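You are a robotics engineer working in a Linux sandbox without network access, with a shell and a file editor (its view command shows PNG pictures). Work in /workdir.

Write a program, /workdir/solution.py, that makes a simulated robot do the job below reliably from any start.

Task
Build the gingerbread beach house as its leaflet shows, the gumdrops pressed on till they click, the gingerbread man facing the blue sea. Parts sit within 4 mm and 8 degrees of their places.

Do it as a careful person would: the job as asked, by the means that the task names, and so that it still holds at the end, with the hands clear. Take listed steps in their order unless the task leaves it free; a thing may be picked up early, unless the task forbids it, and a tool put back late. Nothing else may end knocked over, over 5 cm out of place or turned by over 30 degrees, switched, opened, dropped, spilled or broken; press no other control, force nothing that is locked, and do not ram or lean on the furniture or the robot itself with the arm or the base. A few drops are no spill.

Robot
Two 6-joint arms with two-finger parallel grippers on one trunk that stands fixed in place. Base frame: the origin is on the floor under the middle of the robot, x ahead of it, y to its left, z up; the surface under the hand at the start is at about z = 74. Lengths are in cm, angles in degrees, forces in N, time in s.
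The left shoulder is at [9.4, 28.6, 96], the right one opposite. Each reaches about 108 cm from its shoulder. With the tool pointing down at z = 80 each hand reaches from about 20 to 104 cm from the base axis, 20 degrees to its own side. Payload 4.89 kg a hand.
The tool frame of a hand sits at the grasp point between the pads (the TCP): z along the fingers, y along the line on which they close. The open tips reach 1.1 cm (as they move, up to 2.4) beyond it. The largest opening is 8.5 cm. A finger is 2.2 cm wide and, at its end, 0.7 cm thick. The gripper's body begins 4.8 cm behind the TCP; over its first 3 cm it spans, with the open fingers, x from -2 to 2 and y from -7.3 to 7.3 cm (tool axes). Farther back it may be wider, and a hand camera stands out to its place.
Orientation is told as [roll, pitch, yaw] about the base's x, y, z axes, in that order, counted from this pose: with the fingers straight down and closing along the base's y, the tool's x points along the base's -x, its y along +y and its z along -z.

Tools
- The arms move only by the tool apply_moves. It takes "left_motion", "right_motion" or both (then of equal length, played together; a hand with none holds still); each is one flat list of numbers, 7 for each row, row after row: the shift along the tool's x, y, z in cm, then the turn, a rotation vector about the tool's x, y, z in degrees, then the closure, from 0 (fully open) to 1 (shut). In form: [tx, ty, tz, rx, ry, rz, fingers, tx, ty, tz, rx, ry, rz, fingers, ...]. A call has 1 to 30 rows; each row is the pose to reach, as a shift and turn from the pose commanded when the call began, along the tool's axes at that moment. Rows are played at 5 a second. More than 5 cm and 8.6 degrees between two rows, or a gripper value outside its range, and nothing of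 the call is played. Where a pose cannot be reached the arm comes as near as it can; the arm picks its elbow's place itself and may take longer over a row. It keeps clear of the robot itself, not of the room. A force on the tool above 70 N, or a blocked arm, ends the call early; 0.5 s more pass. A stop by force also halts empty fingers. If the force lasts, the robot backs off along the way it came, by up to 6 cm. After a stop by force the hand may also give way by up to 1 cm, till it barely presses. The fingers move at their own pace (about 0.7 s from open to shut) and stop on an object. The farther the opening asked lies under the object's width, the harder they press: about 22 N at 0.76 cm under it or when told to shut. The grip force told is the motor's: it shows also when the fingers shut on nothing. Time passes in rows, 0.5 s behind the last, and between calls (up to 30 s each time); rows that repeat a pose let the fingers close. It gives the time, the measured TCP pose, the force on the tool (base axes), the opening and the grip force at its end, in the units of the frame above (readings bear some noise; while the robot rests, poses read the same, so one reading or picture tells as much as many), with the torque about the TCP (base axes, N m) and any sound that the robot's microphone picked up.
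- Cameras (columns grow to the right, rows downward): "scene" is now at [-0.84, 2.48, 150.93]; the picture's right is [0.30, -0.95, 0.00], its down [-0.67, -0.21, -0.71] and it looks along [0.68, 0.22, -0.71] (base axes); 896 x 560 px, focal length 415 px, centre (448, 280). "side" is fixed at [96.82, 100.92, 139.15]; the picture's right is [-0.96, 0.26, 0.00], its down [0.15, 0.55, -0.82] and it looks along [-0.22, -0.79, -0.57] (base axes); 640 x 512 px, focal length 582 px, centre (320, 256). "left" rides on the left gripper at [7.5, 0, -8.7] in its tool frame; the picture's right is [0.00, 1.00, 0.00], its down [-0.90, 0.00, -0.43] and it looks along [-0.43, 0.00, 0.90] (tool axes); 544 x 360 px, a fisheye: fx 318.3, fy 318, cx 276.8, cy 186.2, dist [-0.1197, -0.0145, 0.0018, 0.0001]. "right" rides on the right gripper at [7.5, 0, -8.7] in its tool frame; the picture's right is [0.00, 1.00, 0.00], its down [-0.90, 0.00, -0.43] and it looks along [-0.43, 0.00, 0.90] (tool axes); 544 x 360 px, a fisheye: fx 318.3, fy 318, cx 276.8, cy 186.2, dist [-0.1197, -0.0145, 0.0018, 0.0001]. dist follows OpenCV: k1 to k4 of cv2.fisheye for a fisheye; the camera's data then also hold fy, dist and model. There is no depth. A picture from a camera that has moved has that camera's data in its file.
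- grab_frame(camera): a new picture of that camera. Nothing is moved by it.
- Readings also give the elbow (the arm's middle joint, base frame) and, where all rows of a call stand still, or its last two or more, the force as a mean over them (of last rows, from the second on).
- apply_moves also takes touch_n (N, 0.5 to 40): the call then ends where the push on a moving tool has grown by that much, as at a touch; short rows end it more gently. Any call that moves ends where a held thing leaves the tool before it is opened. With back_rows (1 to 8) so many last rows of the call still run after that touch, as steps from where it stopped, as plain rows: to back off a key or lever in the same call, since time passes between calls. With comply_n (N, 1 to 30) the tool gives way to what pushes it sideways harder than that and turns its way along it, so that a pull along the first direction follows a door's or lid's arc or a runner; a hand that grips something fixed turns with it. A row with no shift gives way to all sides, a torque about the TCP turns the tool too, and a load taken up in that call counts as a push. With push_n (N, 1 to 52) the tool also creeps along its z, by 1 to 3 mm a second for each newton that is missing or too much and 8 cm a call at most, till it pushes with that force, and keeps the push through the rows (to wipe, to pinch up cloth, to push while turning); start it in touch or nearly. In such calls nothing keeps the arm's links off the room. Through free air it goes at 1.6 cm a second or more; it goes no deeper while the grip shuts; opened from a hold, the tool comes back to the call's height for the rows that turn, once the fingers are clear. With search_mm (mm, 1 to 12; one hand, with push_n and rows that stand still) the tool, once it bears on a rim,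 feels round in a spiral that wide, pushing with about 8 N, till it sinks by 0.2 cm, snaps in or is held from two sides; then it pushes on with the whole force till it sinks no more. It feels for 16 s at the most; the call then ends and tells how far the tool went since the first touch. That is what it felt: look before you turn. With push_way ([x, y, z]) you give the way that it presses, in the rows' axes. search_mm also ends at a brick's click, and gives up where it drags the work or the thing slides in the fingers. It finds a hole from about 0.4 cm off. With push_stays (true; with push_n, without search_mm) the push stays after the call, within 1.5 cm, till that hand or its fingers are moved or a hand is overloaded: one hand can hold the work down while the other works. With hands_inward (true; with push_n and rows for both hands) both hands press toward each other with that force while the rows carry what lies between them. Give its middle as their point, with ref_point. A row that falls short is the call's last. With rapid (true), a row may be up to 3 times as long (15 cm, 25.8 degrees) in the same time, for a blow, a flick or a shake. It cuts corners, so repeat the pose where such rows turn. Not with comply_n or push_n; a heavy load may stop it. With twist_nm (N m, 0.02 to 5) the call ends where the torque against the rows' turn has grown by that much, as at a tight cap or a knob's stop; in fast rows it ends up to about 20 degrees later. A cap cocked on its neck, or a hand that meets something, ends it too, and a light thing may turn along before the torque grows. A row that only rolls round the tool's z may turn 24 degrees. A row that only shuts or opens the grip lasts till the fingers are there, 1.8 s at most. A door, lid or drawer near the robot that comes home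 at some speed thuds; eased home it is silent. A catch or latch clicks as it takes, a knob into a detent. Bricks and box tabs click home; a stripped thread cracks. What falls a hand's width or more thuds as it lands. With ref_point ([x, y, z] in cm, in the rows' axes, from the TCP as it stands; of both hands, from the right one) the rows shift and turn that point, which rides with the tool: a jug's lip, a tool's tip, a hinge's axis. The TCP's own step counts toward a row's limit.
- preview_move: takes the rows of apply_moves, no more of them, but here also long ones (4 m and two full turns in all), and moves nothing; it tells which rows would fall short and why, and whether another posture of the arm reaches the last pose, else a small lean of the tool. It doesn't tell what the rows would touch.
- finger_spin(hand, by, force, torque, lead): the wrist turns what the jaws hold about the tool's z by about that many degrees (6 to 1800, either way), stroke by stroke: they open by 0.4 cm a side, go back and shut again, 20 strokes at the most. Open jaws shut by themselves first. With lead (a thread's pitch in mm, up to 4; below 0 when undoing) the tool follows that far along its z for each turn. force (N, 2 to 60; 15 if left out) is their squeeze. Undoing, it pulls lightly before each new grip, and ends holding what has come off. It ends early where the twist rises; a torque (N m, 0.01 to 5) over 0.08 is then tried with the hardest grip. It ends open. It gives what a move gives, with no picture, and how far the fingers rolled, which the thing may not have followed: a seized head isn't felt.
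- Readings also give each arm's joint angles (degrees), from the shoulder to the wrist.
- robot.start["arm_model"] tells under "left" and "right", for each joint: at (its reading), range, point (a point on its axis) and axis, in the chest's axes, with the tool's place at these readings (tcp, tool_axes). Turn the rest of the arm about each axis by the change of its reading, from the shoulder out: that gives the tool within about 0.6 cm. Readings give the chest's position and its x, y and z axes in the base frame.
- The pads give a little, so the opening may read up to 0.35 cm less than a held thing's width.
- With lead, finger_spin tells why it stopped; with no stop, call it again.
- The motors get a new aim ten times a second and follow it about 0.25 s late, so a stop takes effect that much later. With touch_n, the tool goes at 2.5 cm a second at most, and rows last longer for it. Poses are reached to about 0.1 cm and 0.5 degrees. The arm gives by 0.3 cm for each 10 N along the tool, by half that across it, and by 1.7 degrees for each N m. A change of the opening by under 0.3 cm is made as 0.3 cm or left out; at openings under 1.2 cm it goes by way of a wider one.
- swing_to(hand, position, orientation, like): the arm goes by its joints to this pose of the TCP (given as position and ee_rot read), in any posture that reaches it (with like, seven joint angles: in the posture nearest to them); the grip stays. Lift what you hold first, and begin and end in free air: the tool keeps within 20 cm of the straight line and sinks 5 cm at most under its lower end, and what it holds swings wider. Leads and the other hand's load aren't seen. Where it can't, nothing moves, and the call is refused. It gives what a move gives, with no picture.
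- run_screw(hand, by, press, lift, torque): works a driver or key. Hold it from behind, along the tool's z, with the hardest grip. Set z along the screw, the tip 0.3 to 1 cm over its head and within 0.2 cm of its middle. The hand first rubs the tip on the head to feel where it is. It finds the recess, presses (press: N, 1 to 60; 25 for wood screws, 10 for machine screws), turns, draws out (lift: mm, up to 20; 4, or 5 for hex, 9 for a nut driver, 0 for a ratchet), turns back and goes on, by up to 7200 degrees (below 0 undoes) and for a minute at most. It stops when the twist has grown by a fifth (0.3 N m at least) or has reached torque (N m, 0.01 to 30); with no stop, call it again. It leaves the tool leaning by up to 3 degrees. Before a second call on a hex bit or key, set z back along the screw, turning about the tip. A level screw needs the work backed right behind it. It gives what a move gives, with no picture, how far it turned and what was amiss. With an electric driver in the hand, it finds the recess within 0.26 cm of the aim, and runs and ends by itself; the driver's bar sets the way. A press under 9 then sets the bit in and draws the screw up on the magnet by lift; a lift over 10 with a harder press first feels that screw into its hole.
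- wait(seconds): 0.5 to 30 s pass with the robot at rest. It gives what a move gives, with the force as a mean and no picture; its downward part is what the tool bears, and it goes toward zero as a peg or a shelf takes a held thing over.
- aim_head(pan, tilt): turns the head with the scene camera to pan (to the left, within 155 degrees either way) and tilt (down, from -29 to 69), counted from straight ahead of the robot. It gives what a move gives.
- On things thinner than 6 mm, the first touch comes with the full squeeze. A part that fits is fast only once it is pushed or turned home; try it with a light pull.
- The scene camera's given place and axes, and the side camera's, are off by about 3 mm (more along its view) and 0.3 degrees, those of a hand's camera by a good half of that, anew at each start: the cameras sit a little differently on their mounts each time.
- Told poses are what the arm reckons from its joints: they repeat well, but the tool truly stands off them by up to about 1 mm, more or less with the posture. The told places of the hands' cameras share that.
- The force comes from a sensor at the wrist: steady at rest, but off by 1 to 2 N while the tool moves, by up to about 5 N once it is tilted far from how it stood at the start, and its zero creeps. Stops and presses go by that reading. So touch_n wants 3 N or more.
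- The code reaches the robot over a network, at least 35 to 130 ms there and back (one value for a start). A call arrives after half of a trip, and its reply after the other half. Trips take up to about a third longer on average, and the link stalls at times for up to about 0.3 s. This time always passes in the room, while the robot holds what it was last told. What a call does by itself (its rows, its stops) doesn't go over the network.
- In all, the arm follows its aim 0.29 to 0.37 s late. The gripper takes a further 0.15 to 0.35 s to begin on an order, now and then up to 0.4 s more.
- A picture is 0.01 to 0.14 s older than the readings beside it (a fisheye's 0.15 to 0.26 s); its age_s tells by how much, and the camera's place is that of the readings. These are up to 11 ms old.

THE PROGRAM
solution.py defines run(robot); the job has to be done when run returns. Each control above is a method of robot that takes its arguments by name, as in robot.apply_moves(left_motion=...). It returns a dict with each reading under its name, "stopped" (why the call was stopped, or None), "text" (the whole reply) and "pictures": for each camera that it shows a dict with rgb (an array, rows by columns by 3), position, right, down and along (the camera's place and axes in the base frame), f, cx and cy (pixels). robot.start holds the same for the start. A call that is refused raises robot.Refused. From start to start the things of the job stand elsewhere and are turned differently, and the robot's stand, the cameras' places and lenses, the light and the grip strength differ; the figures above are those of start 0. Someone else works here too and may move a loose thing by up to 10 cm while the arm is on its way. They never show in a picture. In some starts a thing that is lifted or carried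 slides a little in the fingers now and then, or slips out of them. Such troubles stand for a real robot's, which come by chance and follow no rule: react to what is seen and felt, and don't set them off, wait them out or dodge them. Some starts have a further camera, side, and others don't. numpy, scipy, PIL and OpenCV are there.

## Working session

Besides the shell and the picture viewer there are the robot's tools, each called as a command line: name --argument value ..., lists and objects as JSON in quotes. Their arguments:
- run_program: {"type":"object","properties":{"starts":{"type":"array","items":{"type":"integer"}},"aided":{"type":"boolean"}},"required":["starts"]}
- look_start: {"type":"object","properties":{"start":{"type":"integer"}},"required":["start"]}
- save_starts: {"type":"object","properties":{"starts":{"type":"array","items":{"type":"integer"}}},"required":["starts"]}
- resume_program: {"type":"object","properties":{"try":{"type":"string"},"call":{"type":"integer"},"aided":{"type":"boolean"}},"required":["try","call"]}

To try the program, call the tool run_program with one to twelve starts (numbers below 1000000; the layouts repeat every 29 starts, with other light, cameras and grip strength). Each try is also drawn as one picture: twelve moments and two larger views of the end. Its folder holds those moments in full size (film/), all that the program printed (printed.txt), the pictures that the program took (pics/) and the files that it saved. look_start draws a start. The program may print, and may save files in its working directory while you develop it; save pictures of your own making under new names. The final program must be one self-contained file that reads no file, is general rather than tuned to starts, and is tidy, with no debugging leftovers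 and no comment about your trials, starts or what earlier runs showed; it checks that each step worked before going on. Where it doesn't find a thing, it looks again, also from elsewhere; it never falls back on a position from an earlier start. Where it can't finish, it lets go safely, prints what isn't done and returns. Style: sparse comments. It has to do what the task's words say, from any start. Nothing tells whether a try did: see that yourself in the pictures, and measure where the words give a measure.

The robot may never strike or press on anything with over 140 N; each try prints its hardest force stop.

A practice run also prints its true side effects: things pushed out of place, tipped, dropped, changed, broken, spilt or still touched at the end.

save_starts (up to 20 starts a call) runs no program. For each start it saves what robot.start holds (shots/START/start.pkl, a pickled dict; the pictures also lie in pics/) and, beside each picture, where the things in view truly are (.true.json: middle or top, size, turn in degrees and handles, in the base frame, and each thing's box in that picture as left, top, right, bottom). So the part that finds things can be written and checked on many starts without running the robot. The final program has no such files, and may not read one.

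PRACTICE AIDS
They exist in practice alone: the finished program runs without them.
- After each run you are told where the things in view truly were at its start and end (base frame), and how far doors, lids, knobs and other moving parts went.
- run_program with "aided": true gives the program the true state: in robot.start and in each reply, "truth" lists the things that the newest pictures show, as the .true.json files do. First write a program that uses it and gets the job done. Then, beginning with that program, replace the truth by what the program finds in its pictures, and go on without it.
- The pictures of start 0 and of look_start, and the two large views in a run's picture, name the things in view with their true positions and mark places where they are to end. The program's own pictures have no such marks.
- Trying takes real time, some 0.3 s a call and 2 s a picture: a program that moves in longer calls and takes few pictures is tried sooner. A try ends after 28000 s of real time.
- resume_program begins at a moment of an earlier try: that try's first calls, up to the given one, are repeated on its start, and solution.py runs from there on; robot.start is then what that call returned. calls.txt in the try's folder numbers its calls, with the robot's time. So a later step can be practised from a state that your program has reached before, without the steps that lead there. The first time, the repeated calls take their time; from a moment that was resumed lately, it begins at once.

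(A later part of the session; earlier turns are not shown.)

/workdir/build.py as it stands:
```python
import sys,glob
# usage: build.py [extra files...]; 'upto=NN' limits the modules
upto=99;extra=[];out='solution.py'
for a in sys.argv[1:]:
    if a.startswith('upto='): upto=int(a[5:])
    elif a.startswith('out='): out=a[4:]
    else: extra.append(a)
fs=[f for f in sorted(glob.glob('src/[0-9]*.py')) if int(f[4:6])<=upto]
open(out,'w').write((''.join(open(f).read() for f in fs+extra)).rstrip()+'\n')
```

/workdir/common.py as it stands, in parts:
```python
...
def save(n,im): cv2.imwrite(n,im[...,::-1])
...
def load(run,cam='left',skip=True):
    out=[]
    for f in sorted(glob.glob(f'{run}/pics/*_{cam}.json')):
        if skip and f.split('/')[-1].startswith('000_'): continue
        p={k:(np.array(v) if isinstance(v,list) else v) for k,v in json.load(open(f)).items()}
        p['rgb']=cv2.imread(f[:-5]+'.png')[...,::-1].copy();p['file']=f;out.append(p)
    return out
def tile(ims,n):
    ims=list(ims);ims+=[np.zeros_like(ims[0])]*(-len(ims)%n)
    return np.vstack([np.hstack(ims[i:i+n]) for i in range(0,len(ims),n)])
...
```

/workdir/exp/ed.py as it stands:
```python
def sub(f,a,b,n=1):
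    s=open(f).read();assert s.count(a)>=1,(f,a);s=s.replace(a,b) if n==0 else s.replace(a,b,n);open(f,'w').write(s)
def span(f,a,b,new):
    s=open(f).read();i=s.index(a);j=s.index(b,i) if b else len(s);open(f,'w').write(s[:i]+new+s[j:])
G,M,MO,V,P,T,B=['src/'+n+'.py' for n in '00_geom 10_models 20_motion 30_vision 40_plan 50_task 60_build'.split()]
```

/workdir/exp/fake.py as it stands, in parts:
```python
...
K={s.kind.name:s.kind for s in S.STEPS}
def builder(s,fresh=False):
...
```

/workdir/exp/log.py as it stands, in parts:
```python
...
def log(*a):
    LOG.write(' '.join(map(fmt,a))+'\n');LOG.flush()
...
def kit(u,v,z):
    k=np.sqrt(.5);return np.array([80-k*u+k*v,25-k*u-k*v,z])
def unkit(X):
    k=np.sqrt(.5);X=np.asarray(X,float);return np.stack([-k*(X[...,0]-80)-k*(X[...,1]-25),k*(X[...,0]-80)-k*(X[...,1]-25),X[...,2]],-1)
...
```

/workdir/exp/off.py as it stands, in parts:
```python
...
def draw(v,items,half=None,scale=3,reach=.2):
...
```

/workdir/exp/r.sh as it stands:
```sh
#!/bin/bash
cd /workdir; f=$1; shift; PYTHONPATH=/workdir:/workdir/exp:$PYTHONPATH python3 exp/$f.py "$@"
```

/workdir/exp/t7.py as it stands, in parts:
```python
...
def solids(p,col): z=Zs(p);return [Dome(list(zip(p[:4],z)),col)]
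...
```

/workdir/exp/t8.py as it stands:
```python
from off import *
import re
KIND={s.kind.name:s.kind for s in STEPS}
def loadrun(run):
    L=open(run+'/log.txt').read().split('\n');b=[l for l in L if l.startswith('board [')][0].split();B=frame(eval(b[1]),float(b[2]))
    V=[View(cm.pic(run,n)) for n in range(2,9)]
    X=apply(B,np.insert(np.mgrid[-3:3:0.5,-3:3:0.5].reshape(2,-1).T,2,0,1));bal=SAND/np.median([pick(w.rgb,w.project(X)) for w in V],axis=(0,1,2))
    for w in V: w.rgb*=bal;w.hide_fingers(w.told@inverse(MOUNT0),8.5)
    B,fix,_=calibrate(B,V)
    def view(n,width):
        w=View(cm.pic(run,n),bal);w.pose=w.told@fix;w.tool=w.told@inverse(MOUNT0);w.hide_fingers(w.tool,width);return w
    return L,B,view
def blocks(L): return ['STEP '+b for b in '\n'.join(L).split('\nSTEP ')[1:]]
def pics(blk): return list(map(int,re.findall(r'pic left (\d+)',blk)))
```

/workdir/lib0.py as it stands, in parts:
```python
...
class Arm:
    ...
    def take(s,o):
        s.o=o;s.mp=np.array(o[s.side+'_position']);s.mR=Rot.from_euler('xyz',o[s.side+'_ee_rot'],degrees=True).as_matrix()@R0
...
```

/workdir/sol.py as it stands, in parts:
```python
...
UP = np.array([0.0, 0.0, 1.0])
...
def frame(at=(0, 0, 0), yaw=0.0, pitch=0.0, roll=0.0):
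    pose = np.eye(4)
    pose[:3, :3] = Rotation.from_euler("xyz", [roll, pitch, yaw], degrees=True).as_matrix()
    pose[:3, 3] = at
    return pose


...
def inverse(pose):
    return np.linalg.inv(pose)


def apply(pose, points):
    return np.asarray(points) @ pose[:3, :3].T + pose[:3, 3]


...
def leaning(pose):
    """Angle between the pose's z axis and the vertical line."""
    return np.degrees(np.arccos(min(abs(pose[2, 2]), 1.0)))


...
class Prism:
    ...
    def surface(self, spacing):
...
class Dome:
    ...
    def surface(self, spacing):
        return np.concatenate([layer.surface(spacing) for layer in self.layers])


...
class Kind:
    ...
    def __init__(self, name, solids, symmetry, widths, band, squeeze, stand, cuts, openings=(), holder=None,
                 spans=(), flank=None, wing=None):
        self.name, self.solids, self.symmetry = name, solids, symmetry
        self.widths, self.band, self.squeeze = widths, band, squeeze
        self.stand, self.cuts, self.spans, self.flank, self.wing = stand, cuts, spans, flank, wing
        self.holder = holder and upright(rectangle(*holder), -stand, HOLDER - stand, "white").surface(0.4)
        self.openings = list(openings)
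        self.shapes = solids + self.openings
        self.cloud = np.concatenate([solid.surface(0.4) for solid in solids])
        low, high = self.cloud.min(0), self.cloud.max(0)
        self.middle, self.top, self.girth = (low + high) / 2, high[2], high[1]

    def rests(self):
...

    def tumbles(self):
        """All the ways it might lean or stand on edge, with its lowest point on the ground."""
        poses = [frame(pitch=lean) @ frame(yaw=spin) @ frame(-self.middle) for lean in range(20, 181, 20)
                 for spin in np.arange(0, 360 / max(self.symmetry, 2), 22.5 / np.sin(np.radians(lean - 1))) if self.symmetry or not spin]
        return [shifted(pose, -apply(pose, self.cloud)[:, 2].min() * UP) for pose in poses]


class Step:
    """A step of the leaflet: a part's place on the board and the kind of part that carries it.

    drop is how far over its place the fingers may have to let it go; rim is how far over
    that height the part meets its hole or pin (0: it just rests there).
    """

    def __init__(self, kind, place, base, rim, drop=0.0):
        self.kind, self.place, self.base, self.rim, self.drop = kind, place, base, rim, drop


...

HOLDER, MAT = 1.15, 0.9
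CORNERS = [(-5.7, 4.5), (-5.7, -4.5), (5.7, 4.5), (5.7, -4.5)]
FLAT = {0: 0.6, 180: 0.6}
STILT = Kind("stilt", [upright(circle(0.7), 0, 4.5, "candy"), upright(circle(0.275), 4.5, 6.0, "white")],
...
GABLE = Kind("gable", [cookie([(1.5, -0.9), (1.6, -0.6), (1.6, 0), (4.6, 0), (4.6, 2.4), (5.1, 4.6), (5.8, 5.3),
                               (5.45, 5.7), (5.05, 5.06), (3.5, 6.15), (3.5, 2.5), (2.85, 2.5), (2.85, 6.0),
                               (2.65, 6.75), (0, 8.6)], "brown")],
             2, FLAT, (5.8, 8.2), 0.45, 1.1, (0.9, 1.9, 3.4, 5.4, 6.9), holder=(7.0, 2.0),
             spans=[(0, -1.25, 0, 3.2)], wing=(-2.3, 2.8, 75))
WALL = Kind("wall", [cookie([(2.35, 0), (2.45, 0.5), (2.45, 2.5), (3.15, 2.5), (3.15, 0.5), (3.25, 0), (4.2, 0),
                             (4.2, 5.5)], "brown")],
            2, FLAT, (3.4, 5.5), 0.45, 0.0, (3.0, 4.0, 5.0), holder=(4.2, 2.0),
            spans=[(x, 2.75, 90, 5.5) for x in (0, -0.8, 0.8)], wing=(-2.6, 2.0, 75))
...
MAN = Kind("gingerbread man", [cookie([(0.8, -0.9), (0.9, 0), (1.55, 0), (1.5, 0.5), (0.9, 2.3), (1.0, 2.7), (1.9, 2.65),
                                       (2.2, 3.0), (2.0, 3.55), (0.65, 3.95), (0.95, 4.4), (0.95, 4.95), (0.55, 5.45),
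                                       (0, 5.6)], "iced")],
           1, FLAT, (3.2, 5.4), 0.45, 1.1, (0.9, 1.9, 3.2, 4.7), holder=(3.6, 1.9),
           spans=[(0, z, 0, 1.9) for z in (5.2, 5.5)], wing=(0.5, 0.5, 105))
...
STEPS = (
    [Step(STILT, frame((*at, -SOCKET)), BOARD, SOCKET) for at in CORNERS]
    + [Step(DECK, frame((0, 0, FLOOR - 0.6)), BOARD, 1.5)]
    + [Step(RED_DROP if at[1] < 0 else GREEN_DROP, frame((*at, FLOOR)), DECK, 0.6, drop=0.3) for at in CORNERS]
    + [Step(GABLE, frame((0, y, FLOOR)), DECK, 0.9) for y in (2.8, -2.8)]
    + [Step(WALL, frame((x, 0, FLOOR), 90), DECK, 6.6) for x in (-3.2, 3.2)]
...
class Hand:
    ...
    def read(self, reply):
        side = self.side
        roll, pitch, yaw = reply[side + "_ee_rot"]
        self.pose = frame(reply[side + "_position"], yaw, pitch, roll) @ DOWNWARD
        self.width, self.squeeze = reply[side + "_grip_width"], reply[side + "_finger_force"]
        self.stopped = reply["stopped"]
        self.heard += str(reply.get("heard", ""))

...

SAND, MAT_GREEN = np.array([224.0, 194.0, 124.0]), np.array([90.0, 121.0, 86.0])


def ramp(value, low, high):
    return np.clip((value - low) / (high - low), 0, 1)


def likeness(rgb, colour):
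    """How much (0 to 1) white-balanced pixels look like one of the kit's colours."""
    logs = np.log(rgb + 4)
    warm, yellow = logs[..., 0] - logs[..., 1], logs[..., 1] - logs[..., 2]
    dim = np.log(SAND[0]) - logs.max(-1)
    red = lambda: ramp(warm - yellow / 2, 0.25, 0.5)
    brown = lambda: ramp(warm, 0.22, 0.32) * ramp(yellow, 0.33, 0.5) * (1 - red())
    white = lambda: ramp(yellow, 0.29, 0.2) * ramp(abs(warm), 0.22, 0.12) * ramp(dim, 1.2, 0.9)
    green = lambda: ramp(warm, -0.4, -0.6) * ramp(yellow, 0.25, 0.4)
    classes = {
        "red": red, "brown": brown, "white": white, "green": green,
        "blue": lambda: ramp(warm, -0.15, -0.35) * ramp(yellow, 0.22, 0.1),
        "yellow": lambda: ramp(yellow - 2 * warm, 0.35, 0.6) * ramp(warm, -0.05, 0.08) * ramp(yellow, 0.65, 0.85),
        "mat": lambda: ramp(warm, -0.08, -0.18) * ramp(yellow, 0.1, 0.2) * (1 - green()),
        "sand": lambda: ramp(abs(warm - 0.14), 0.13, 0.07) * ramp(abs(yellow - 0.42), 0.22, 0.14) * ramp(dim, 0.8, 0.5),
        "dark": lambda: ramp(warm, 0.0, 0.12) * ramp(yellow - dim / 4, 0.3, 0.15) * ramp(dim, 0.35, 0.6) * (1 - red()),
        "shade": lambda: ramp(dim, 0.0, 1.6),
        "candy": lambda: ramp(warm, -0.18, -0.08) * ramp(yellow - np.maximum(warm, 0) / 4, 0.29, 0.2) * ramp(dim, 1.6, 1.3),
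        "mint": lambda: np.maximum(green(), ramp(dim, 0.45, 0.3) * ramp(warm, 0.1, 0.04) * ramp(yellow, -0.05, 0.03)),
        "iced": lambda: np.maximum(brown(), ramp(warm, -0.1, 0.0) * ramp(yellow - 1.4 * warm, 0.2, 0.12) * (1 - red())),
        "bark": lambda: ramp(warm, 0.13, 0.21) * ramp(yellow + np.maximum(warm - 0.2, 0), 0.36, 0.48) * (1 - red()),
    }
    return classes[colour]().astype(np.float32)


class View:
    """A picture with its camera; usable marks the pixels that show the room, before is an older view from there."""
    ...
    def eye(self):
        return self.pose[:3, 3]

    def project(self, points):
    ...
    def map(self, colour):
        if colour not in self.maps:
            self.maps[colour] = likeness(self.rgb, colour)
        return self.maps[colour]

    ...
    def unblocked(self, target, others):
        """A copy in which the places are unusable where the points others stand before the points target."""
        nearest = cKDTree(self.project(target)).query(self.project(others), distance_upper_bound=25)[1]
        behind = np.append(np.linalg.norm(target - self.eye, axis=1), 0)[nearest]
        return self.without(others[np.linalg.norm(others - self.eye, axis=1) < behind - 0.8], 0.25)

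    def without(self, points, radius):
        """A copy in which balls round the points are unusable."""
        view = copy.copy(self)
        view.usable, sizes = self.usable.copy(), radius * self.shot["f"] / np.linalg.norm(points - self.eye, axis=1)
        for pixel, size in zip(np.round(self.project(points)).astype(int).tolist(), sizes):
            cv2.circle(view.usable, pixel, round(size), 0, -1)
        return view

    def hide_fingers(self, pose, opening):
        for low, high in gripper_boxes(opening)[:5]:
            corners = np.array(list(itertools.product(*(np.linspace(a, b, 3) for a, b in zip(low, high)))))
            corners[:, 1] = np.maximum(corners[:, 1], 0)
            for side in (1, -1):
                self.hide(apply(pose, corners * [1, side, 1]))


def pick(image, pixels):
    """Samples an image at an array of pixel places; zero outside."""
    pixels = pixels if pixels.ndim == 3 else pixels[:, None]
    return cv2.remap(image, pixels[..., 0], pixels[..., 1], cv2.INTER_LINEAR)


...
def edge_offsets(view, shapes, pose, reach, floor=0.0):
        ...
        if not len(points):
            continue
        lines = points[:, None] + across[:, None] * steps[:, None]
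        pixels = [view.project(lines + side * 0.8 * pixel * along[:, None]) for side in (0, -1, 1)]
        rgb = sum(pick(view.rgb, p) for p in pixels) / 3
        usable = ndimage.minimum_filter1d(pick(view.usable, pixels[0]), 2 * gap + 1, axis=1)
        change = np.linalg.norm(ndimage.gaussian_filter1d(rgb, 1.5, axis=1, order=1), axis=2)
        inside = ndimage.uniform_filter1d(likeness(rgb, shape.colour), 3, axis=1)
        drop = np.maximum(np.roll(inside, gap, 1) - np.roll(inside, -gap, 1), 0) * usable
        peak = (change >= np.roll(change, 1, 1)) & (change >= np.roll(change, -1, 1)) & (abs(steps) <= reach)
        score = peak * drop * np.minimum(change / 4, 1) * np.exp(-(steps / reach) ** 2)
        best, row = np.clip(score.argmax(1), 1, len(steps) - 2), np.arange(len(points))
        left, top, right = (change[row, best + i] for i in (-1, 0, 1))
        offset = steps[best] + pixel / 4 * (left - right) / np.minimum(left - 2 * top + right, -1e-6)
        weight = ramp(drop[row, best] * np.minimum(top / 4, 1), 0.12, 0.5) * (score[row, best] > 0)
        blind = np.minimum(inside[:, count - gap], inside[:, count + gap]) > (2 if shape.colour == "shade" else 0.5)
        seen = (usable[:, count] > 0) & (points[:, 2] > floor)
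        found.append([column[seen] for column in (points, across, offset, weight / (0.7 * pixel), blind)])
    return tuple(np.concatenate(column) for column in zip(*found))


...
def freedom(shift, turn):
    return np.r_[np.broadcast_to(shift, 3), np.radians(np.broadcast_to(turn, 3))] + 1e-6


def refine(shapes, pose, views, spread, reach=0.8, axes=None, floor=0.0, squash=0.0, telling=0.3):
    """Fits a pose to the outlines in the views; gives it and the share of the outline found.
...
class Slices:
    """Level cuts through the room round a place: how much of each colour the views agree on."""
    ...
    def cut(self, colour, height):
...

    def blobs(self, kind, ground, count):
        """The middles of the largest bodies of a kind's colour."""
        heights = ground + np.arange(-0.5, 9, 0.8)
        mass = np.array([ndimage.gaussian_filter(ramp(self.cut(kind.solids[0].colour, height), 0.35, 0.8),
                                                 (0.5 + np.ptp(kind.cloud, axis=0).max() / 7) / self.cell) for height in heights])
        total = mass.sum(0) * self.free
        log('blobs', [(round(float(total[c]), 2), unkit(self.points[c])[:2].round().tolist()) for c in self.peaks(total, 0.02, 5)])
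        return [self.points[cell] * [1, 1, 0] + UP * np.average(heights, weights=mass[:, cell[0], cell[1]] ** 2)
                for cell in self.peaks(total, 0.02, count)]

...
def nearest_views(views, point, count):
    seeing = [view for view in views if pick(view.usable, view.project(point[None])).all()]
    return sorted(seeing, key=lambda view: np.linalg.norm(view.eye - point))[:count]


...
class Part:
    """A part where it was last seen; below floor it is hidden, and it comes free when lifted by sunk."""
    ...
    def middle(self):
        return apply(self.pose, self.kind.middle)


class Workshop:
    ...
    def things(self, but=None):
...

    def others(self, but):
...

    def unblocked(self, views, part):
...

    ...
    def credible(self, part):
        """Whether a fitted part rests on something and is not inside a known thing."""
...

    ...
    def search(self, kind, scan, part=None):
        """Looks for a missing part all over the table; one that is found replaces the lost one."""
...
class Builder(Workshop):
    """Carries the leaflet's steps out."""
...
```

View /workdir/o.png

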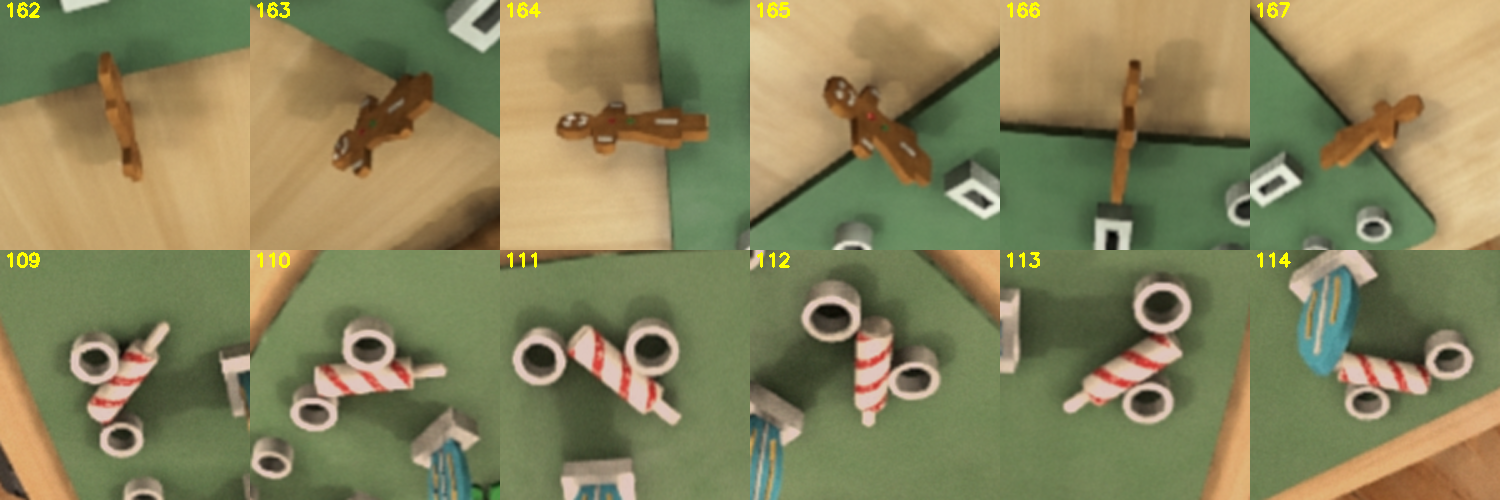

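```bash
cd /workdir && cat > exp/eps.py <<'E'
# recorded searches: state, scan views, close view groups, truth
from fake import *
from collections import Counter
def restore(f):
    b=S.Builder.__new__(S.Builder);b.held=b.passed=None;b.misfits=Counter();b.stale=False
    P,b.fixed,b.mat,b.clutter,b.table,b.board,b.fix,b.balance,b.snags=pickle.load(open(f,'rb'));b.ground=b.board[2,3]-1.6;b.parts=[]
    for n,pose,share,floor,lost,step,home in P:
        p=S.Part(K[n],pose,share,floor);p.lost=lost;p.home=home;p.step=None if step is None else S.STEPS[step];b.parts.append(p)
    return b
def mk(b,run,n):
    w=View(cm.pic(run,n),b.balance);w.pose=w.told@b.fix;w.hide_fingers(w.told@inverse(MOUNT0),8.5);return w
def searches(run):
    L=open(run+'/log.txt').read().split('\n');out=[]
    for i,l in enumerate(L):
        if l.startswith('SEARCH'):
            w=l.split();n=int(w[-1]);name=' '.join(w[1:-1]);j=i+1;T=[];P=[];res=''
            while j<len(L) and not L[j].startswith('searched'):
                if L[j].startswith('  truth'): x=L[j].split();T.append((np.array(eval(x[-3])),float(x[-2]),float(x[-1])))
                m=re.search(r'pic left (\d+)',L[j])
                if m: P.append(int(m.group(1)))
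                if L[j].startswith('refound'): res=L[j]
                j+=1
            if int(run.split('/')[1][:3])<23: scan,P=P[:20],P[20:]
            else: scan=[int(x) for x in re.findall(r'SCAN (\d+)','\n'.join(L[:i]))][-1];scan=list(range(scan+1,scan+21))
            out.append(dict(run=run,n=n,name=name,T=T,scan=scan,close=[P[k:k+6] for k in range(0,len(P),6)],res=res))
    return out
def aim(views):
    A=sum(np.eye(3)-np.outer(v.pose[:3,2],v.pose[:3,2]) for v in views);return np.linalg.solve(A,sum((np.eye(3)-np.outer(v.pose[:3,2],v.pose[:3,2]))@v.eye for v in views))
if __name__=='__main__':
    for run in sys.argv[1:]:
        for e in searches(run): print(run[-3:],e['n'],e['name'],[(t[0].tolist(),t[2]) for t in e['T']],len(e['close']),e['res'][8+len(e['name']):])
E
exp/r.sh eps runs/022_start197 runs/022_start198 | cut -c1-200
```

```text
197 68 gable [([-28.28, 2.12, 79.7], 20.0), ([-26.23, 0.21, 79.0], 32.0)] 3  0.37 [-26.35,1.64,76.78] 48.3 74.98
197 108 gable [([-28.28, 2.12, 79.7], 20.0), ([-26.23, 0.21, 79.0], 32.0)] 2  0.41 [-26.32,0.79,78.49] 47.89 46.22
197 143 palm trunk [([3.96, 14.28, 77.1], 90.0)] 5  0.5 [3.94,14.27,77.12] 105.57 90.01
197 198 palm trunk [([21.71, 7.14, 75.5], 90.0)] 4  0.25 [21.68,7.14,75.53] 60.19 90.01
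197 244 palm trunk [([21.71, 7.14, 75.5], 90.0)] 4  0.12 [21.68,7.14,75.55] 60.2 90.01
197 290 palm trunk [([21.71, 7.14, 75.5], 90.0)] 4  0.06 [21.68,7.14,75.52] 60.27 90.01
197 336 palm trunk [([21.71, 7.14, 75.5], 90.0)] 5  0.03 [21.68,7.13,75.51] 60.2 90.0
197 400 gingerbread man [([35.57, -5.87, 76.4], 125.0)] 3  0.49 [-32.36,2.11,78.68] -51.93 0.0
197 440 gingerbread man [([35.57, -5.87, 76.4], 125.0)] 3  0.24 [-32.4,2.13,78.56] -50.46 0.01
197 481 surfboard [([12.09, 2.05, 75.4], 91.0)] 1  0.76 [12.06,2.03,75.42] 42.17 90.79
197 507 surfboard [([12.09, 2.05, 75.4], 90.0)] 1  0.38 [12.1,2.05,75.42] 42.36 90.86
197 533 surfboard [([12.23, 2.05, 75.4], 90.0)] 1  0.19 [12.2,2.03,75.41] 44.21 90.45
197 559 surfboard [([12.23, 2.05, 75.4], 90.0)] 1  0.1 [12.23,2.03,75.4] 44.18 90.38
197 585 surfboard [([12.23, 2.05, 75.4], 90.0)] 1  0.05 [12.24,2.04,75.39] 44.19 90.45
197 611 surfboard [([12.23, 2.05, 75.4], 90.0)] 1  0.02 [12.25,2.03,75.4] 44.07 90.3
197 637 surfboard [([12.23, 2.05, 75.4], 90.0)] 1  0.01 [12.29,2.04,75.41] 43.73 90.41
197 663 surfboard [([12.45, 1.98, 75.2], 90.0)] 1  0.01 [12.45,1.98,75.2] 42.38 90.01
197 689 surfboard [([12.52, 1.91, 75.2], 90.0)] 1  0.0 [12.52,1.91,75.2] 45.65 90.0
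198 51 deck [([-7.99, 9.4, 80.8], 25.0)] 1  0.8 [-7.87,9.45,80.93] 58.46 24.73
198 96 red gumdrop [] 1  0.76 [6.01,-11.84,76.14] -89.84 154.36
198 124 red gumdrop [] 1  0.69 [5.52,-12.14,76.26] 92.88 80.0
198 152 red gumdrop [] 1  0.35 [5.56,-11.91,76.43] -89.9 20.0
198 189 red gumdrop [] 1  0.91 [-2.1,-2.64,75.8] 87.34 1.18
198 221 gable [([-28.28, 2.12, 79.7], 19.0), ([-23.48, 0.99, 79.3], 25.0)] 4 
198 267 gable [([-28.28, 2.12, 79.7], 19.0), ([-23.48, 0.99, 79.3], 25.0)] 3 
198 308 palm trunk [([14.28, 11.74, 76.4], 82.0)] 4 
198 355 gingerbread man [] 1  0.81 [7.87,5.02,78.75] -135.36 0.0
198 389 surfboard [([12.59, 1.7, 75.2], 90.0)] 1  0.8 [12.61,1.84,75.24] 45.93 90.0
198 415 surfboard [([12.52, 1.77, 75.2], 90.0)] 1  0.4 [12.58,1.81,75.23] 47.44 90.0
198 441 surfboard [([12.59, 1.7, 75.2], 90.0)] 1  0.2 [12.62,1.78,75.23] 48.65 90.0
198 467 surfboard [([12.73, 1.7, 75.2], 90.0)] 1  0.1 [12.7,1.79,75.23] 47.88 90.0
198 493 surfboard [([12.73, 1.7, 75.2], 90.0)] 1  0.05 [12.77,1.77,75.22] 49.24 90.0
198 519 surfboard [([12.73, 1.7, 75.2], 90.0)] 1  0.02 [12.74,1.73,75.23] 50.31 90.0
198 545 surfboard [([12.73, 1.56, 75.2], 90.0)] 1  0.01 [12.78,1.69,75.23] 52.62 90.0
198 571 surfboard [([12.73, 1.56, 75.2], 90.0)] 1  0.01 [12.82,1.63,75.21] 54.87 90.0
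198 597 surfboard [([12.8, 1.48, 75.2], 90.0)] 1  0.0 [12.81,1.57,75.22] 56.96 90.0
```

```bash
cd /workdir && PYTHONPATH=exp python3 - <<'E'
from ed import *
sub(V,'''    def blobs(self, kind, ground, count):''','''    def fill(self, kind, heights, blocked, count):
        """The best matches (score, pose) of a part that may be turned in any way; blocked tells where it cannot be."""
        rng = np.random.default_rng(0)
        grid = self.points * [1, 1, 0] + heights[:, None, None, None] * UP
        seen = np.array([self.cut(kind.solids[0].colour, height) for height in heights]) ** 2
        seen[blocked(grid)] = -0.3
        odds = (np.maximum(seen, 0) ** 2 * self.free).ravel().astype(float) + 1e-12
        probes, signs = kind.probes(rng)

        def rate(places, turns, volume):
            cells = ((places - grid[0, 0, 0]).astype(np.float32)[..., None] + turns.astype(np.float32) @ probes) / self.cell + 0.5
            return volume.take(np.ravel_multi_index(cells.astype(int).swapaxes(0, 1)[::-1], volume.shape, mode="clip")) @ signs

        places = grid.reshape(-1, 3)[rng.choice(len(odds), 30000, p=odds / odds.sum())]
        turns = Rotation.random(len(places), rng).as_matrix()
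        for keep, stride in ((1500, 0.7), (500, 0.4), (200, 0.2), (120, 0.1)):
            volume = ndimage.gaussian_filter(seen, 0.6 * stride / self.cell)
            scores = rate(places, turns, volume)
            best = np.argsort(-scores)[:keep]
            places, turns, scores = places[best], turns[best], scores[best]
            for _ in range(60):
                steps = rng.normal(0, stride, (keep, 6)) * (rng.random((keep, 6)) < 0.5)
                moved = places + steps[:, :3], Rotation.from_rotvec(steps[:, 3:] / 3).as_matrix() @ turns
                tried = rate(*moved, volume)
                better = tried > scores
                places[better], turns[better], scores[better] = moved[0][better], moved[1][better], tried[better]
        matches, trees = [], []
        for index in np.argsort(-scores):
            pose = frame(places[index])
            pose[:3, :3] = turns[index]
            pose = pose @ frame(-kind.middle)
            if len(matches) < count and all(tree.query(apply(pose, kind.cloud))[0].max() > 0.7 for tree in trees):
                matches.append((scores[index], pose))
                trees.append(cKDTree(apply(pose, kind.cloud)))
        return matches

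    def blobs(self, kind, ground, count):''')
span(M,'    def tumbles(self):','class Step:','''    def probes(self, rng):
        """Points, from its middle, on its main colour and just outside it, with weights for the ones and against the others."""
        body = np.concatenate([solid.surface(0.2) for solid in self.solids if solid.colour == self.solids[0].colour])
        around = rng.uniform(body.min(0) - 1, body.max(0) + 1, (4000, 3))
        gaps = cKDTree(body).query(around)[0]
        around = around[(gaps > 0.55) & (gaps < 0.95) & (cKDTree(self.cloud).query(around)[0] > 0.5)]
        around = around[np.linalg.norm(around - self.middle, axis=1) > 1][:120]
        points = np.r_[rng.choice(body, 120), around] - self.middle
        return points.T.astype(np.float32), np.r_[np.full(120, 1 / 120), np.full(len(around), -0.6 / len(around))]


''')
E
python3 build.py out=sol.py; cat > exp/t30.py <<'E'
from eps import *
def test(b,kind,spot,close,scan,T,tag):
    t=time.time();size=np.ptp(kind.cloud,axis=0).max();cell=0.2 if size<9 else 0.3
    views=close+nearest_views(scan,spot,3)
    sl=Slices(views,frame(spot),1.6*size+7,1.6*size+7,cell)
    sl.free[np.linalg.norm((sl.points-spot)[...,:2],axis=2)>2+size/3]=0
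    tree=cKDTree(b.things())
    def blocked(p): return (p[...,2]<b.floor(p,0)-0.2)|(tree.query(p,distance_upper_bound=.3)[0]<.3)
    H=np.arange(round(b.ground-1.6,1),spot[2]+size*.7+2,cell)
    M=sl.fill(kind,H,blocked,6);t1=time.time()-t;out=[]
    for sc,pose in M:
        vs=b.unblocked(nearest_views(views,apply(pose,kind.middle),7),S.Part(kind,pose,0,0));c=frame(apply(pose,kind.middle))
        for reach in (.5,.3): pose,sh=refine(kind.shapes,pose,vs,freedom(.5,8),reach,c,telling=.7)
        p=S.Part(kind,pose,sh,0);m=unkit(p.middle())
        out.append((sc*sh**4,f"{sc:.2f}/{sh:.2f}{'' if b.credible(p) else 'X'} d{min([np.linalg.norm(m-x[0]) for x in T] or [9]):.1f} t{np.degrees(np.arccos(pose[2,2])):.0f}",pose))
    print(tag,kind.name,[x[2] for x in T],f'{t1:.0f}/{time.time()-t:.0f}s',' | '.join(o[1] for o in out[:5]),flush=True)
    return max(out,key=lambda o:o[0])[2],views
if __name__=='__main__':
    ims=[]
    for run,ns in (('runs/022_start197',(68,143,198,400,481)),('runs/022_start198',(51,221,308,389))):
        for e in searches(run):
            if e['n'] in ns:
                b=restore(f"{run}/state{e['n']}.pkl");scan=[mk(b,run,n) for n in e['scan']];kind=K[e['name']]
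                G=[[mk(b,run,n) for n in g] for g in e['close']];g=min(G,key=lambda g:min(np.linalg.norm(unkit(aim(g))-t[0]) for t in e['T']))
                pose,views=test(b,kind,aim(g),g,scan,e['T'],f"{run[-3:]}/{e['n']}")
                ims+=[cv2.resize(draw(v,[(kind.shapes,pose@np.eye(4))],(330,0),2.5),(300,300)) for v in views[1:5:3]]
    save('o.png',tile(ims,6))
E
exp/r.sh t30
```

```text
197/68 gable [20.0, 32.0] 1/3s 0.65/0.36 d0.6 t8 | 0.65/0.85 d0.1 t19 | 0.64/0.84 d0.1 t19 | 0.64/0.84 d0.1 t19 | 0.63/0.37X d1.1 t11
197/143 palm trunk [90.0] 1/3s 0.75/0.14 d10.7 t98 | 0.75/0.15 d10.7 t98 | 0.74/0.19X d10.3 t95 | 0.72/0.17 d9.3 t86 | 0.72/0.10 d10.4 t93
197/198 palm trunk [90.0] 1/3s 0.52/0.73 d0.0 t90 | 0.51/0.63 d1.2 t90 | 0.50/0.55 d1.7 t90 | 0.48/0.55 d2.0 t90 | 0.47/0.74 d0.0 t90
197/400 gingerbread man [125.0] 1/2s 0.76/0.05 d2.4 t92 | 0.76/0.09 d2.5 t86 | 0.75/0.06 d3.7 t90 | 0.75/0.06 d2.5 t92 | 0.75/0.08 d2.5 t91
197/481 surfboard [91.0] 1/2s 0.66/0.76 d0.0 t91 | 0.57/0.61 d0.2 t86
198/51 deck [25.0] 1/6s 0.72/0.14 d2.5 t7 | 0.71/0.80 d0.2 t25 | 0.69/0.16 d3.0 t3 | 0.68/0.12 d2.3 t13 | 0.67/0.80 d0.2 t25
198/221 gable [19.0, 25.0] 1/3s 0.61/0.29 d0.5 t11 | 0.60/0.25 d2.1 t5 | 0.60/0.20 d1.1 t113 | 0.59/0.19X d0.4 t121 | 0.59/0.26 d2.1 t10
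198/308 palm trunk [82.0] 1/3s 0.72/0.13 d22.1 t100 | 0.71/0.15 d19.8 t99 | 0.71/0.11 d20.2 t92 | 0.70/0.13 d22.0 t94 | 0.70/0.10X d20.5 t86
198/389 surfboard [90.0] 1/2s 0.69/0.80 d0.1 t90 | 0.61/0.80 d0.1 t90
```

View /workdir/o.png

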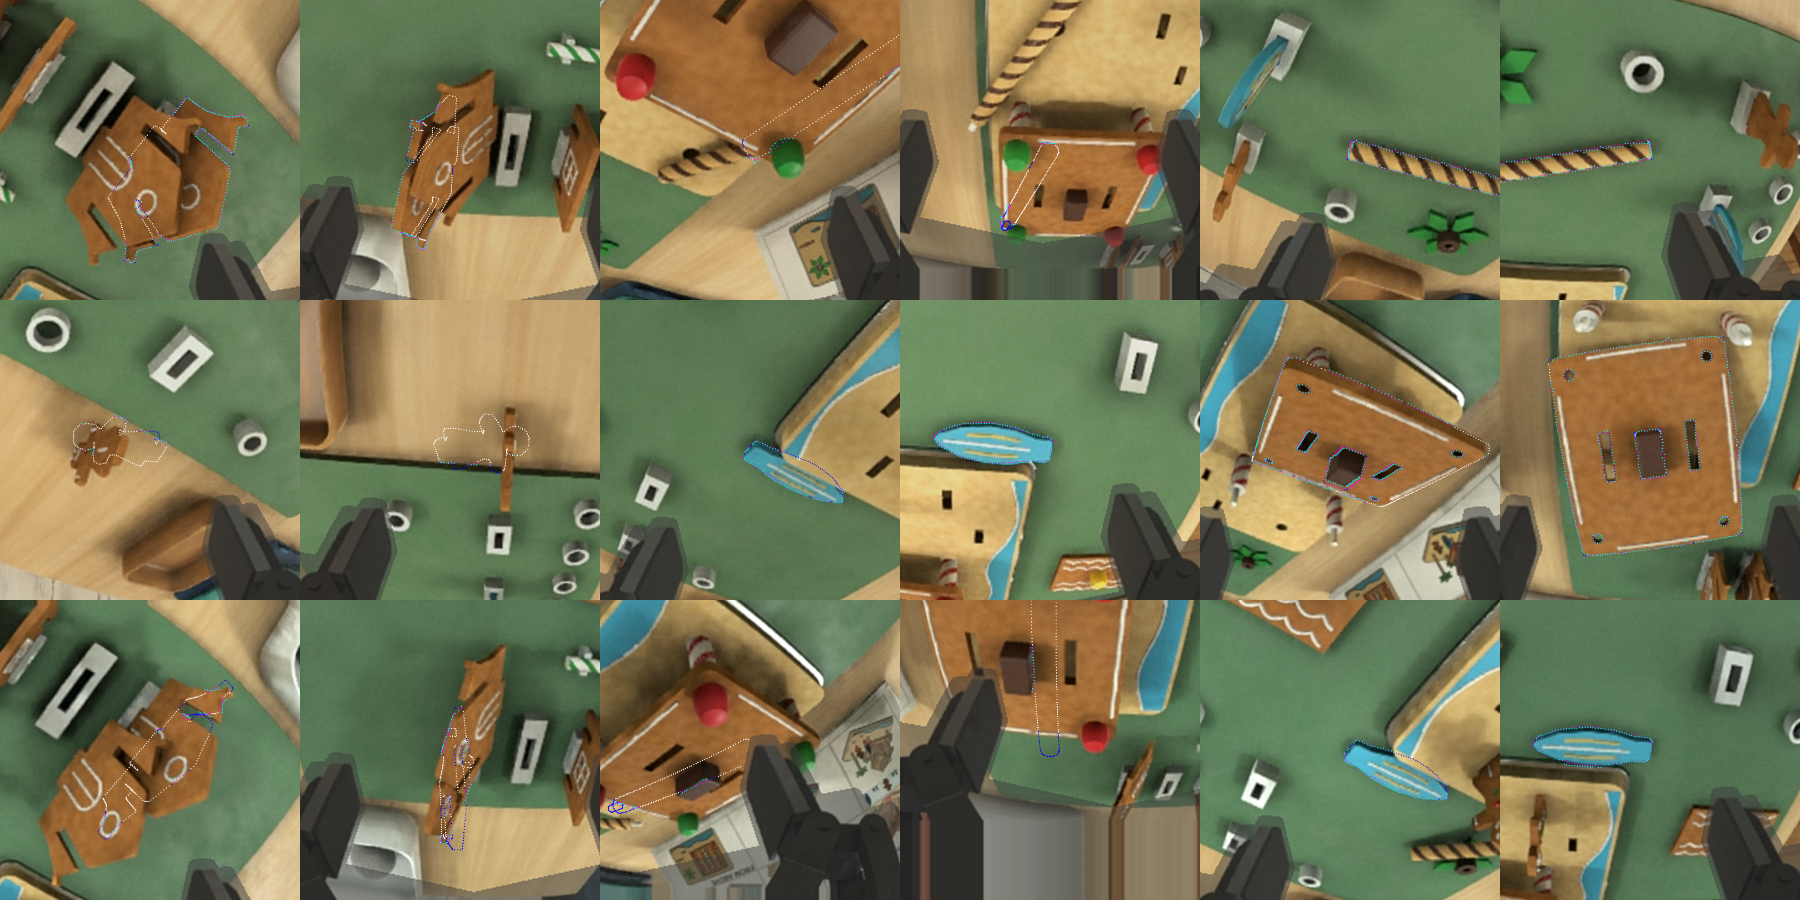

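```bash
cd /workdir && PYTHONPATH=exp python3 - <<'E'
from ed import *
sub(V,'''SAND, MAT_GREEN = np.array([224.0, 194.0, 124.0]), np.array([90.0, 121.0, 86.0])
''','''SAND, MAT_GREEN = np.array([224.0, 194.0, 124.0]), np.array([90.0, 121.0, 86.0])
STRICTER = {"iced": "brown", "bark": "dark"}
''')
sub(V,'''        drop = np.maximum(np.roll(inside, gap, 1)''','''        blind = np.minimum(inside[:, count - gap], inside[:, count + gap]) > (2 if shape.colour == "shade" else 0.5)
        if shape.colour in STRICTER:
            merged = inside[:, count:].min(1) > 0.5
            inside[merged] = ndimage.uniform_filter1d(likeness(rgb[merged], STRICTER[shape.colour]), 3, axis=1)
        drop = np.maximum(np.roll(inside, gap, 1)''')
sub(V,'''        blind = np.minimum(inside[:, count - gap], inside[:, count + gap]) > (2 if shape.colour == "shade" else 0.5)
        seen =''','''        seen =''')
sub(V,"seen = np.array([self.cut(kind.solids[0].colour, height) for height in heights]) ** 2","seen = np.array([self.cut(kind.tint, height) for height in heights]) ** 2")
sub(V,"ramp(self.cut(kind.solids[0].colour, height), 0.35, 0.8)","ramp(self.cut(kind.tint, height), 0.35, 0.8)")
sub(V,"[0].max() > 0.7 for tree in trees)","[0].max() > 0.4 + kind.size / 12 for tree in trees)")
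sub(V,"(0.5 + np.ptp(kind.cloud, axis=0).max() / 7)","(0.5 + kind.size / 7)")
sub(M,'''        self.middle, self.top, self.girth = (low + high) / 2, high[2], high[1]
''','''        self.middle, self.size, self.top, self.girth = (low + high) / 2, (high - low).max(), high[2], high[1]
        self.tint = "brown" if solids[0].colour == "iced" else solids[0].colour
''')
E
python3 build.py out=sol.py; python3 - <<'E'
s=open('/workdir/exp/t30.py').read()
s=s.replace("    sl=Slices(views,","""    alike=[np.zeros((1,3))]
    for cloud in b.fixed[1:]+[p.cloud() for p in b.parts if not p.lost]:
        if sum(pick(v.map(kind.tint),v.project(cloud)).mean() for v in nearest_views(scan,cloud.mean(0),4))>.6: alike.append(cloud)
    sl=Slices([v.without(np.concatenate(alike),.35) for v in views],""").replace("blocked,6)","blocked,12)").replace("for o in out[:5]","for o in sorted(out,key=lambda o:-o[0])[:3]").replace('''f"{sc:.2f}/''','''f"#{len(out)} {sc:.2f}/''')
s=s.replace("kind=K[e['name']]\n","kind=K[e['name']]\n                if kind is GABLE:\n                    for p in b.parts: p.lost|=p.kind is GABLE\n")
s=s.replace("    save('o.png'","""    run='runs/023_start211';b=builder(211);L,B,view=loadrun(run)
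    for p in b.parts:
        if p.kind is MAN: p.lost=True
    g=[view(n,8.5) for n in range(162,168)];pose,views=test(b,MAN,aim(g),g,[view(n,8.5) for n in range(142,162)],[(np.array([34.72,-6.01,76.3]),0,97)],'211')
    ims+=[cv2.resize(draw(v,[(MAN.shapes,pose)],(330,0),2.5),(300,300)) for v in views[1:5:3]]
    save('o.png'""")
open('/workdir/exp/t30.py','w').write(s)
E
exp/r.sh t30
```

```text
197/68 gable [20.0, 32.0] 2/6s #0 0.63/0.74 d0.1 t32 | #7 0.55/0.76 d0.1 t32 | #1 0.62/0.74 d0.1 t32
197/143 palm trunk [90.0] 2/3s #1 0.63/0.36 d0.8 t96 | #0 0.65/0.23X d1.4 t94 | #2 0.63/0.21 d4.8 t91
197/198 palm trunk [90.0] 2/2s #1 0.51/0.73 d0.0 t90 | #0 0.52/0.55 d1.7 t90
197/400 gingerbread man [125.0] 2/2s #0 0.71/0.85 d0.1 t125
197/481 surfboard [91.0] 1/2s #0 0.65/0.76 d0.0 t91 | #1 0.55/0.76 d0.1 t91
198/51 deck [25.0] 3/10s #1 0.56/0.81 d0.2 t25 | #6 0.53/0.81 d0.2 t25 | #8 0.52/0.80 d0.2 t25
198/221 gable [19.0, 25.0] 2/6s #2 0.53/0.22 d0.9 t25 | #3 0.53/0.21X d1.0 t72 | #9 0.51/0.21X d1.6 t69
198/308 palm trunk [82.0] 2/3s #1 0.43/0.14 d20.5 t89 | #0 0.47/0.13 d22.8 t82 | #2 0.42/0.12 d24.3 t86
198/389 surfboard [90.0] 1/2s #0 0.69/0.80 d0.1 t90
icing [0.36,0.0]
211 gingerbread man [97] 2/2s #0 0.57/0.85 d0.1 t96 | #3 0.52/0.86 d0.1 t96 | #1 0.54/0.60 d0.1 t80
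```

```bash
cd /workdir && cat > exp/t31.py <<'E'
from eps import *
run='runs/022_start198';e=[e for e in searches(run) if e['n']==221][0];b=restore(f"{run}/state221.pkl")
G=[[mk(b,run,n) for n in g] for g in e['close']];print([unkit(aim(g)).round(1) for g in G],[(unkit(p.middle()).round(1),p.lost) for p in b.parts if p.kind in(GABLE,WALL)])
g=min(G,key=lambda g:min(np.linalg.norm(unkit(aim(g))-t[0]) for t in e['T']))
ims=[cv2.resize(cv2.getRectSubPix(np.clip(v.rgb,0,255).astype(np.uint8),(260,260),tuple(v.project(kit(-25,1,79)).tolist())),(300,300)) for v in g]
run='runs/022_start197';e=[e for e in searches(run) if e['n']==143][0];b=restore(f"{run}/state143.pkl")
G=[[mk(b,run,n) for n in g] for g in e['close']];g=min(G,key=lambda g:min(np.linalg.norm(unkit(aim(g))-t[0]) for t in e['T']))
for f in (lambda v:np.clip(v.rgb,0,255),lambda v:np.dstack([v.map('bark'),v.map('dark'),v.map('brown')])*255):
  ims+=[cv2.resize(cv2.getRectSubPix(f(v).astype(np.uint8),(260,260),tuple(v.project(kit(4,14.3,77)).tolist())),(300,300)) for v in g]
save('o.png',tile(ims,6))
E
exp/r.sh t31
```

```text
[array([-25.9,   0.5,  81.8]), array([-21.9,   0.9,  79. ]), array([  4.7, -11.4,  76. ]), array([ -3.1, -20.7,  81.4])] [(array([-14.4,   5.4,  89.6]), True), (array([-28.2,   0.8,  79.9]), False), (array([-28.2,  -8.4,  77.6]), False), (array([-28.2, -13. ,  77.6]), False)]
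```

View /workdir/o.png

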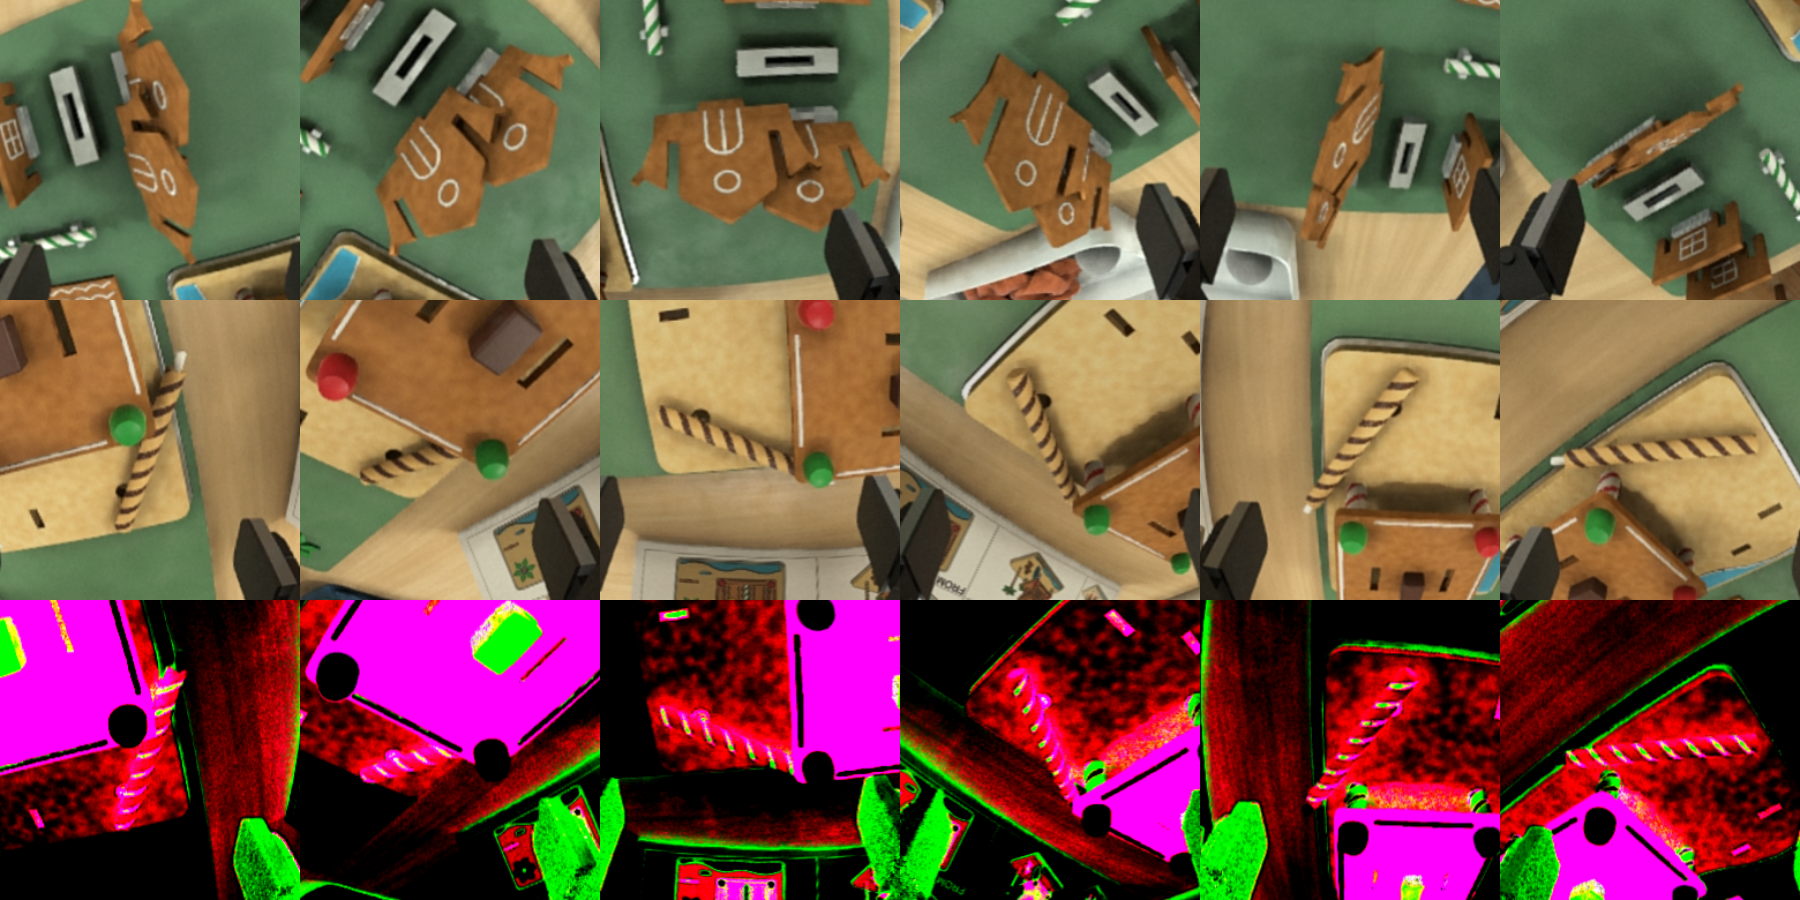

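```bash
cd /workdir && PYTHONPATH=exp python3 - <<'E'
from ed import *
sub(V,'"bark": "dark"}','"bark": "stripe"}')
sub(V,'''        "bark": lambda''','''        "stripe": lambda: ramp(warm, 0.24, 0.34) * ramp(dim, 0.4, 0.65) * ramp(warm - yellow / 2, 0.7, 0.5),
        "bark": lambda''')
sub(V,'''            self.maps[colour] = likeness(self.rgb, colour)
''','''            gaps = cv2.getStructuringElement(cv2.MORPH_ELLIPSE, (15, 15) if colour == "stripe" else (1, 1))
            self.maps[colour] = cv2.morphologyEx(likeness(self.rgb, colour), cv2.MORPH_CLOSE, gaps)
''')
sub(V,'STRICTER = {"iced": "brown", "bark": "stripe"}\n','')
sub(M,'HOLDER, MAT = 1.15, 0.9\n','HOLDER, MAT = 1.15, 0.9\nSTRICTER = {"iced": "brown", "bark": "stripe"}\n')
sub(M,'self.tint = "brown" if solids[0].colour == "iced" else solids[0].colour','self.tint = STRICTER.get(solids[0].colour, solids[0].colour)')
E
python3 build.py out=sol.py; grep -A400 "SEARCH gable 221" runs/022_start198/log.txt | grep -m2 truth; cat > exp/t32.py <<'E'
from eps import *
run='runs/022_start198';e=[e for e in searches(run) if e['n']==221][0];b=restore(f"{run}/state221.pkl")
g=[mk(b,run,n) for n in e['close'][0]];ims=[]
for p in b.parts: p.lost|=p.kind is GABLE
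P=[]
for c,yaw,tilt in e['T']:
    R=[]
    for a in range(0,360,20):
      for dy in (0,):
        pose=frame(kit(*c))@frame(yaw=a)@frame(pitch=tilt)@frame(yaw=-a)@frame(yaw=yaw+dy)@frame(-GABLE.middle)
        for r in (.8,.4): pose,sh=refine(GABLE.shapes,pose,g,freedom(.5,8),r,frame(kit(*c)),telling=.7)
        R.append((sh,a,pose))
    sh,a,pose=max(R,key=lambda r:r[0]);print(sh,a,unkit(apply(pose,GABLE.middle)),leaning(pose));P.append(pose)
    ims+=[cv2.resize(draw(v,[(GABLE.shapes,pose@np.eye(4))],(330,3),2.5),(300,300)) for v in g]
pickle.dump(P,open('exp/two.pkl','wb'))
run='runs/022_start197';e=[e for e in searches(run) if e['n']==143][0];b=restore(f"{run}/state143.pkl")
G=[[mk(b,run,n) for n in g] for g in e['close']];g=min(G,key=lambda g:min(np.linalg.norm(unkit(aim(g))-t[0]) for t in e['T']))
ims+=[cv2.resize(cv2.getRectSubPix((np.dstack([v.map('stripe'),likeness(v.rgb,'stripe'),0*v.map('brown')])*255).astype(np.uint8),(260,260),tuple(v.project(kit(4,14.3,77)).tolist())),(300,300)) for v in g]
save('o.png',tile(ims,6))
E
exp/r.sh t32; exp/r.sh t30 | grep -E "trunk|gable"; exp/r.sh t32 >/dev/null
```

```text
  truth gingerbread gable [-28.28,2.12,79.7] -135.0 19
  truth gingerbread gable [-23.48,0.99,79.3] -134.0 25
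0.6135629858246328 20 [-28.23303028   2.12983121  79.77510025] 18.70520773428743
0.7681837279954212 280 [-23.42326194   1.05741341  79.29009429] 24.4058767502841
197/68 gable [20.0, 32.0] 2/6s #0 0.63/0.74 d0.1 t32 | #7 0.55/0.76 d0.1 t32 | #1 0.62/0.74 d0.1 t32
197/143 palm trunk [90.0] 2/3s #0 0.52/0.47 d1.1 t90 | #1 0.49/0.36 d0.8 t90
197/198 palm trunk [90.0] 2/3s #1 0.37/0.73 d0.0 t90 | #0 0.38/0.63 d1.2 t90 | #2 0.36/0.55 d2.0 t90
198/221 gable [19.0, 25.0] 2/6s #2 0.53/0.22 d0.9 t25 | #3 0.53/0.21X d1.0 t72 | #9 0.51/0.21X d1.6 t69
198/308 palm trunk [82.0] 2/5s #2 0.11/0.30X d19.2 t56 | #5 0.10/0.20X d20.3 t122 | #9 0.09/0.19X d21.4 t56
```

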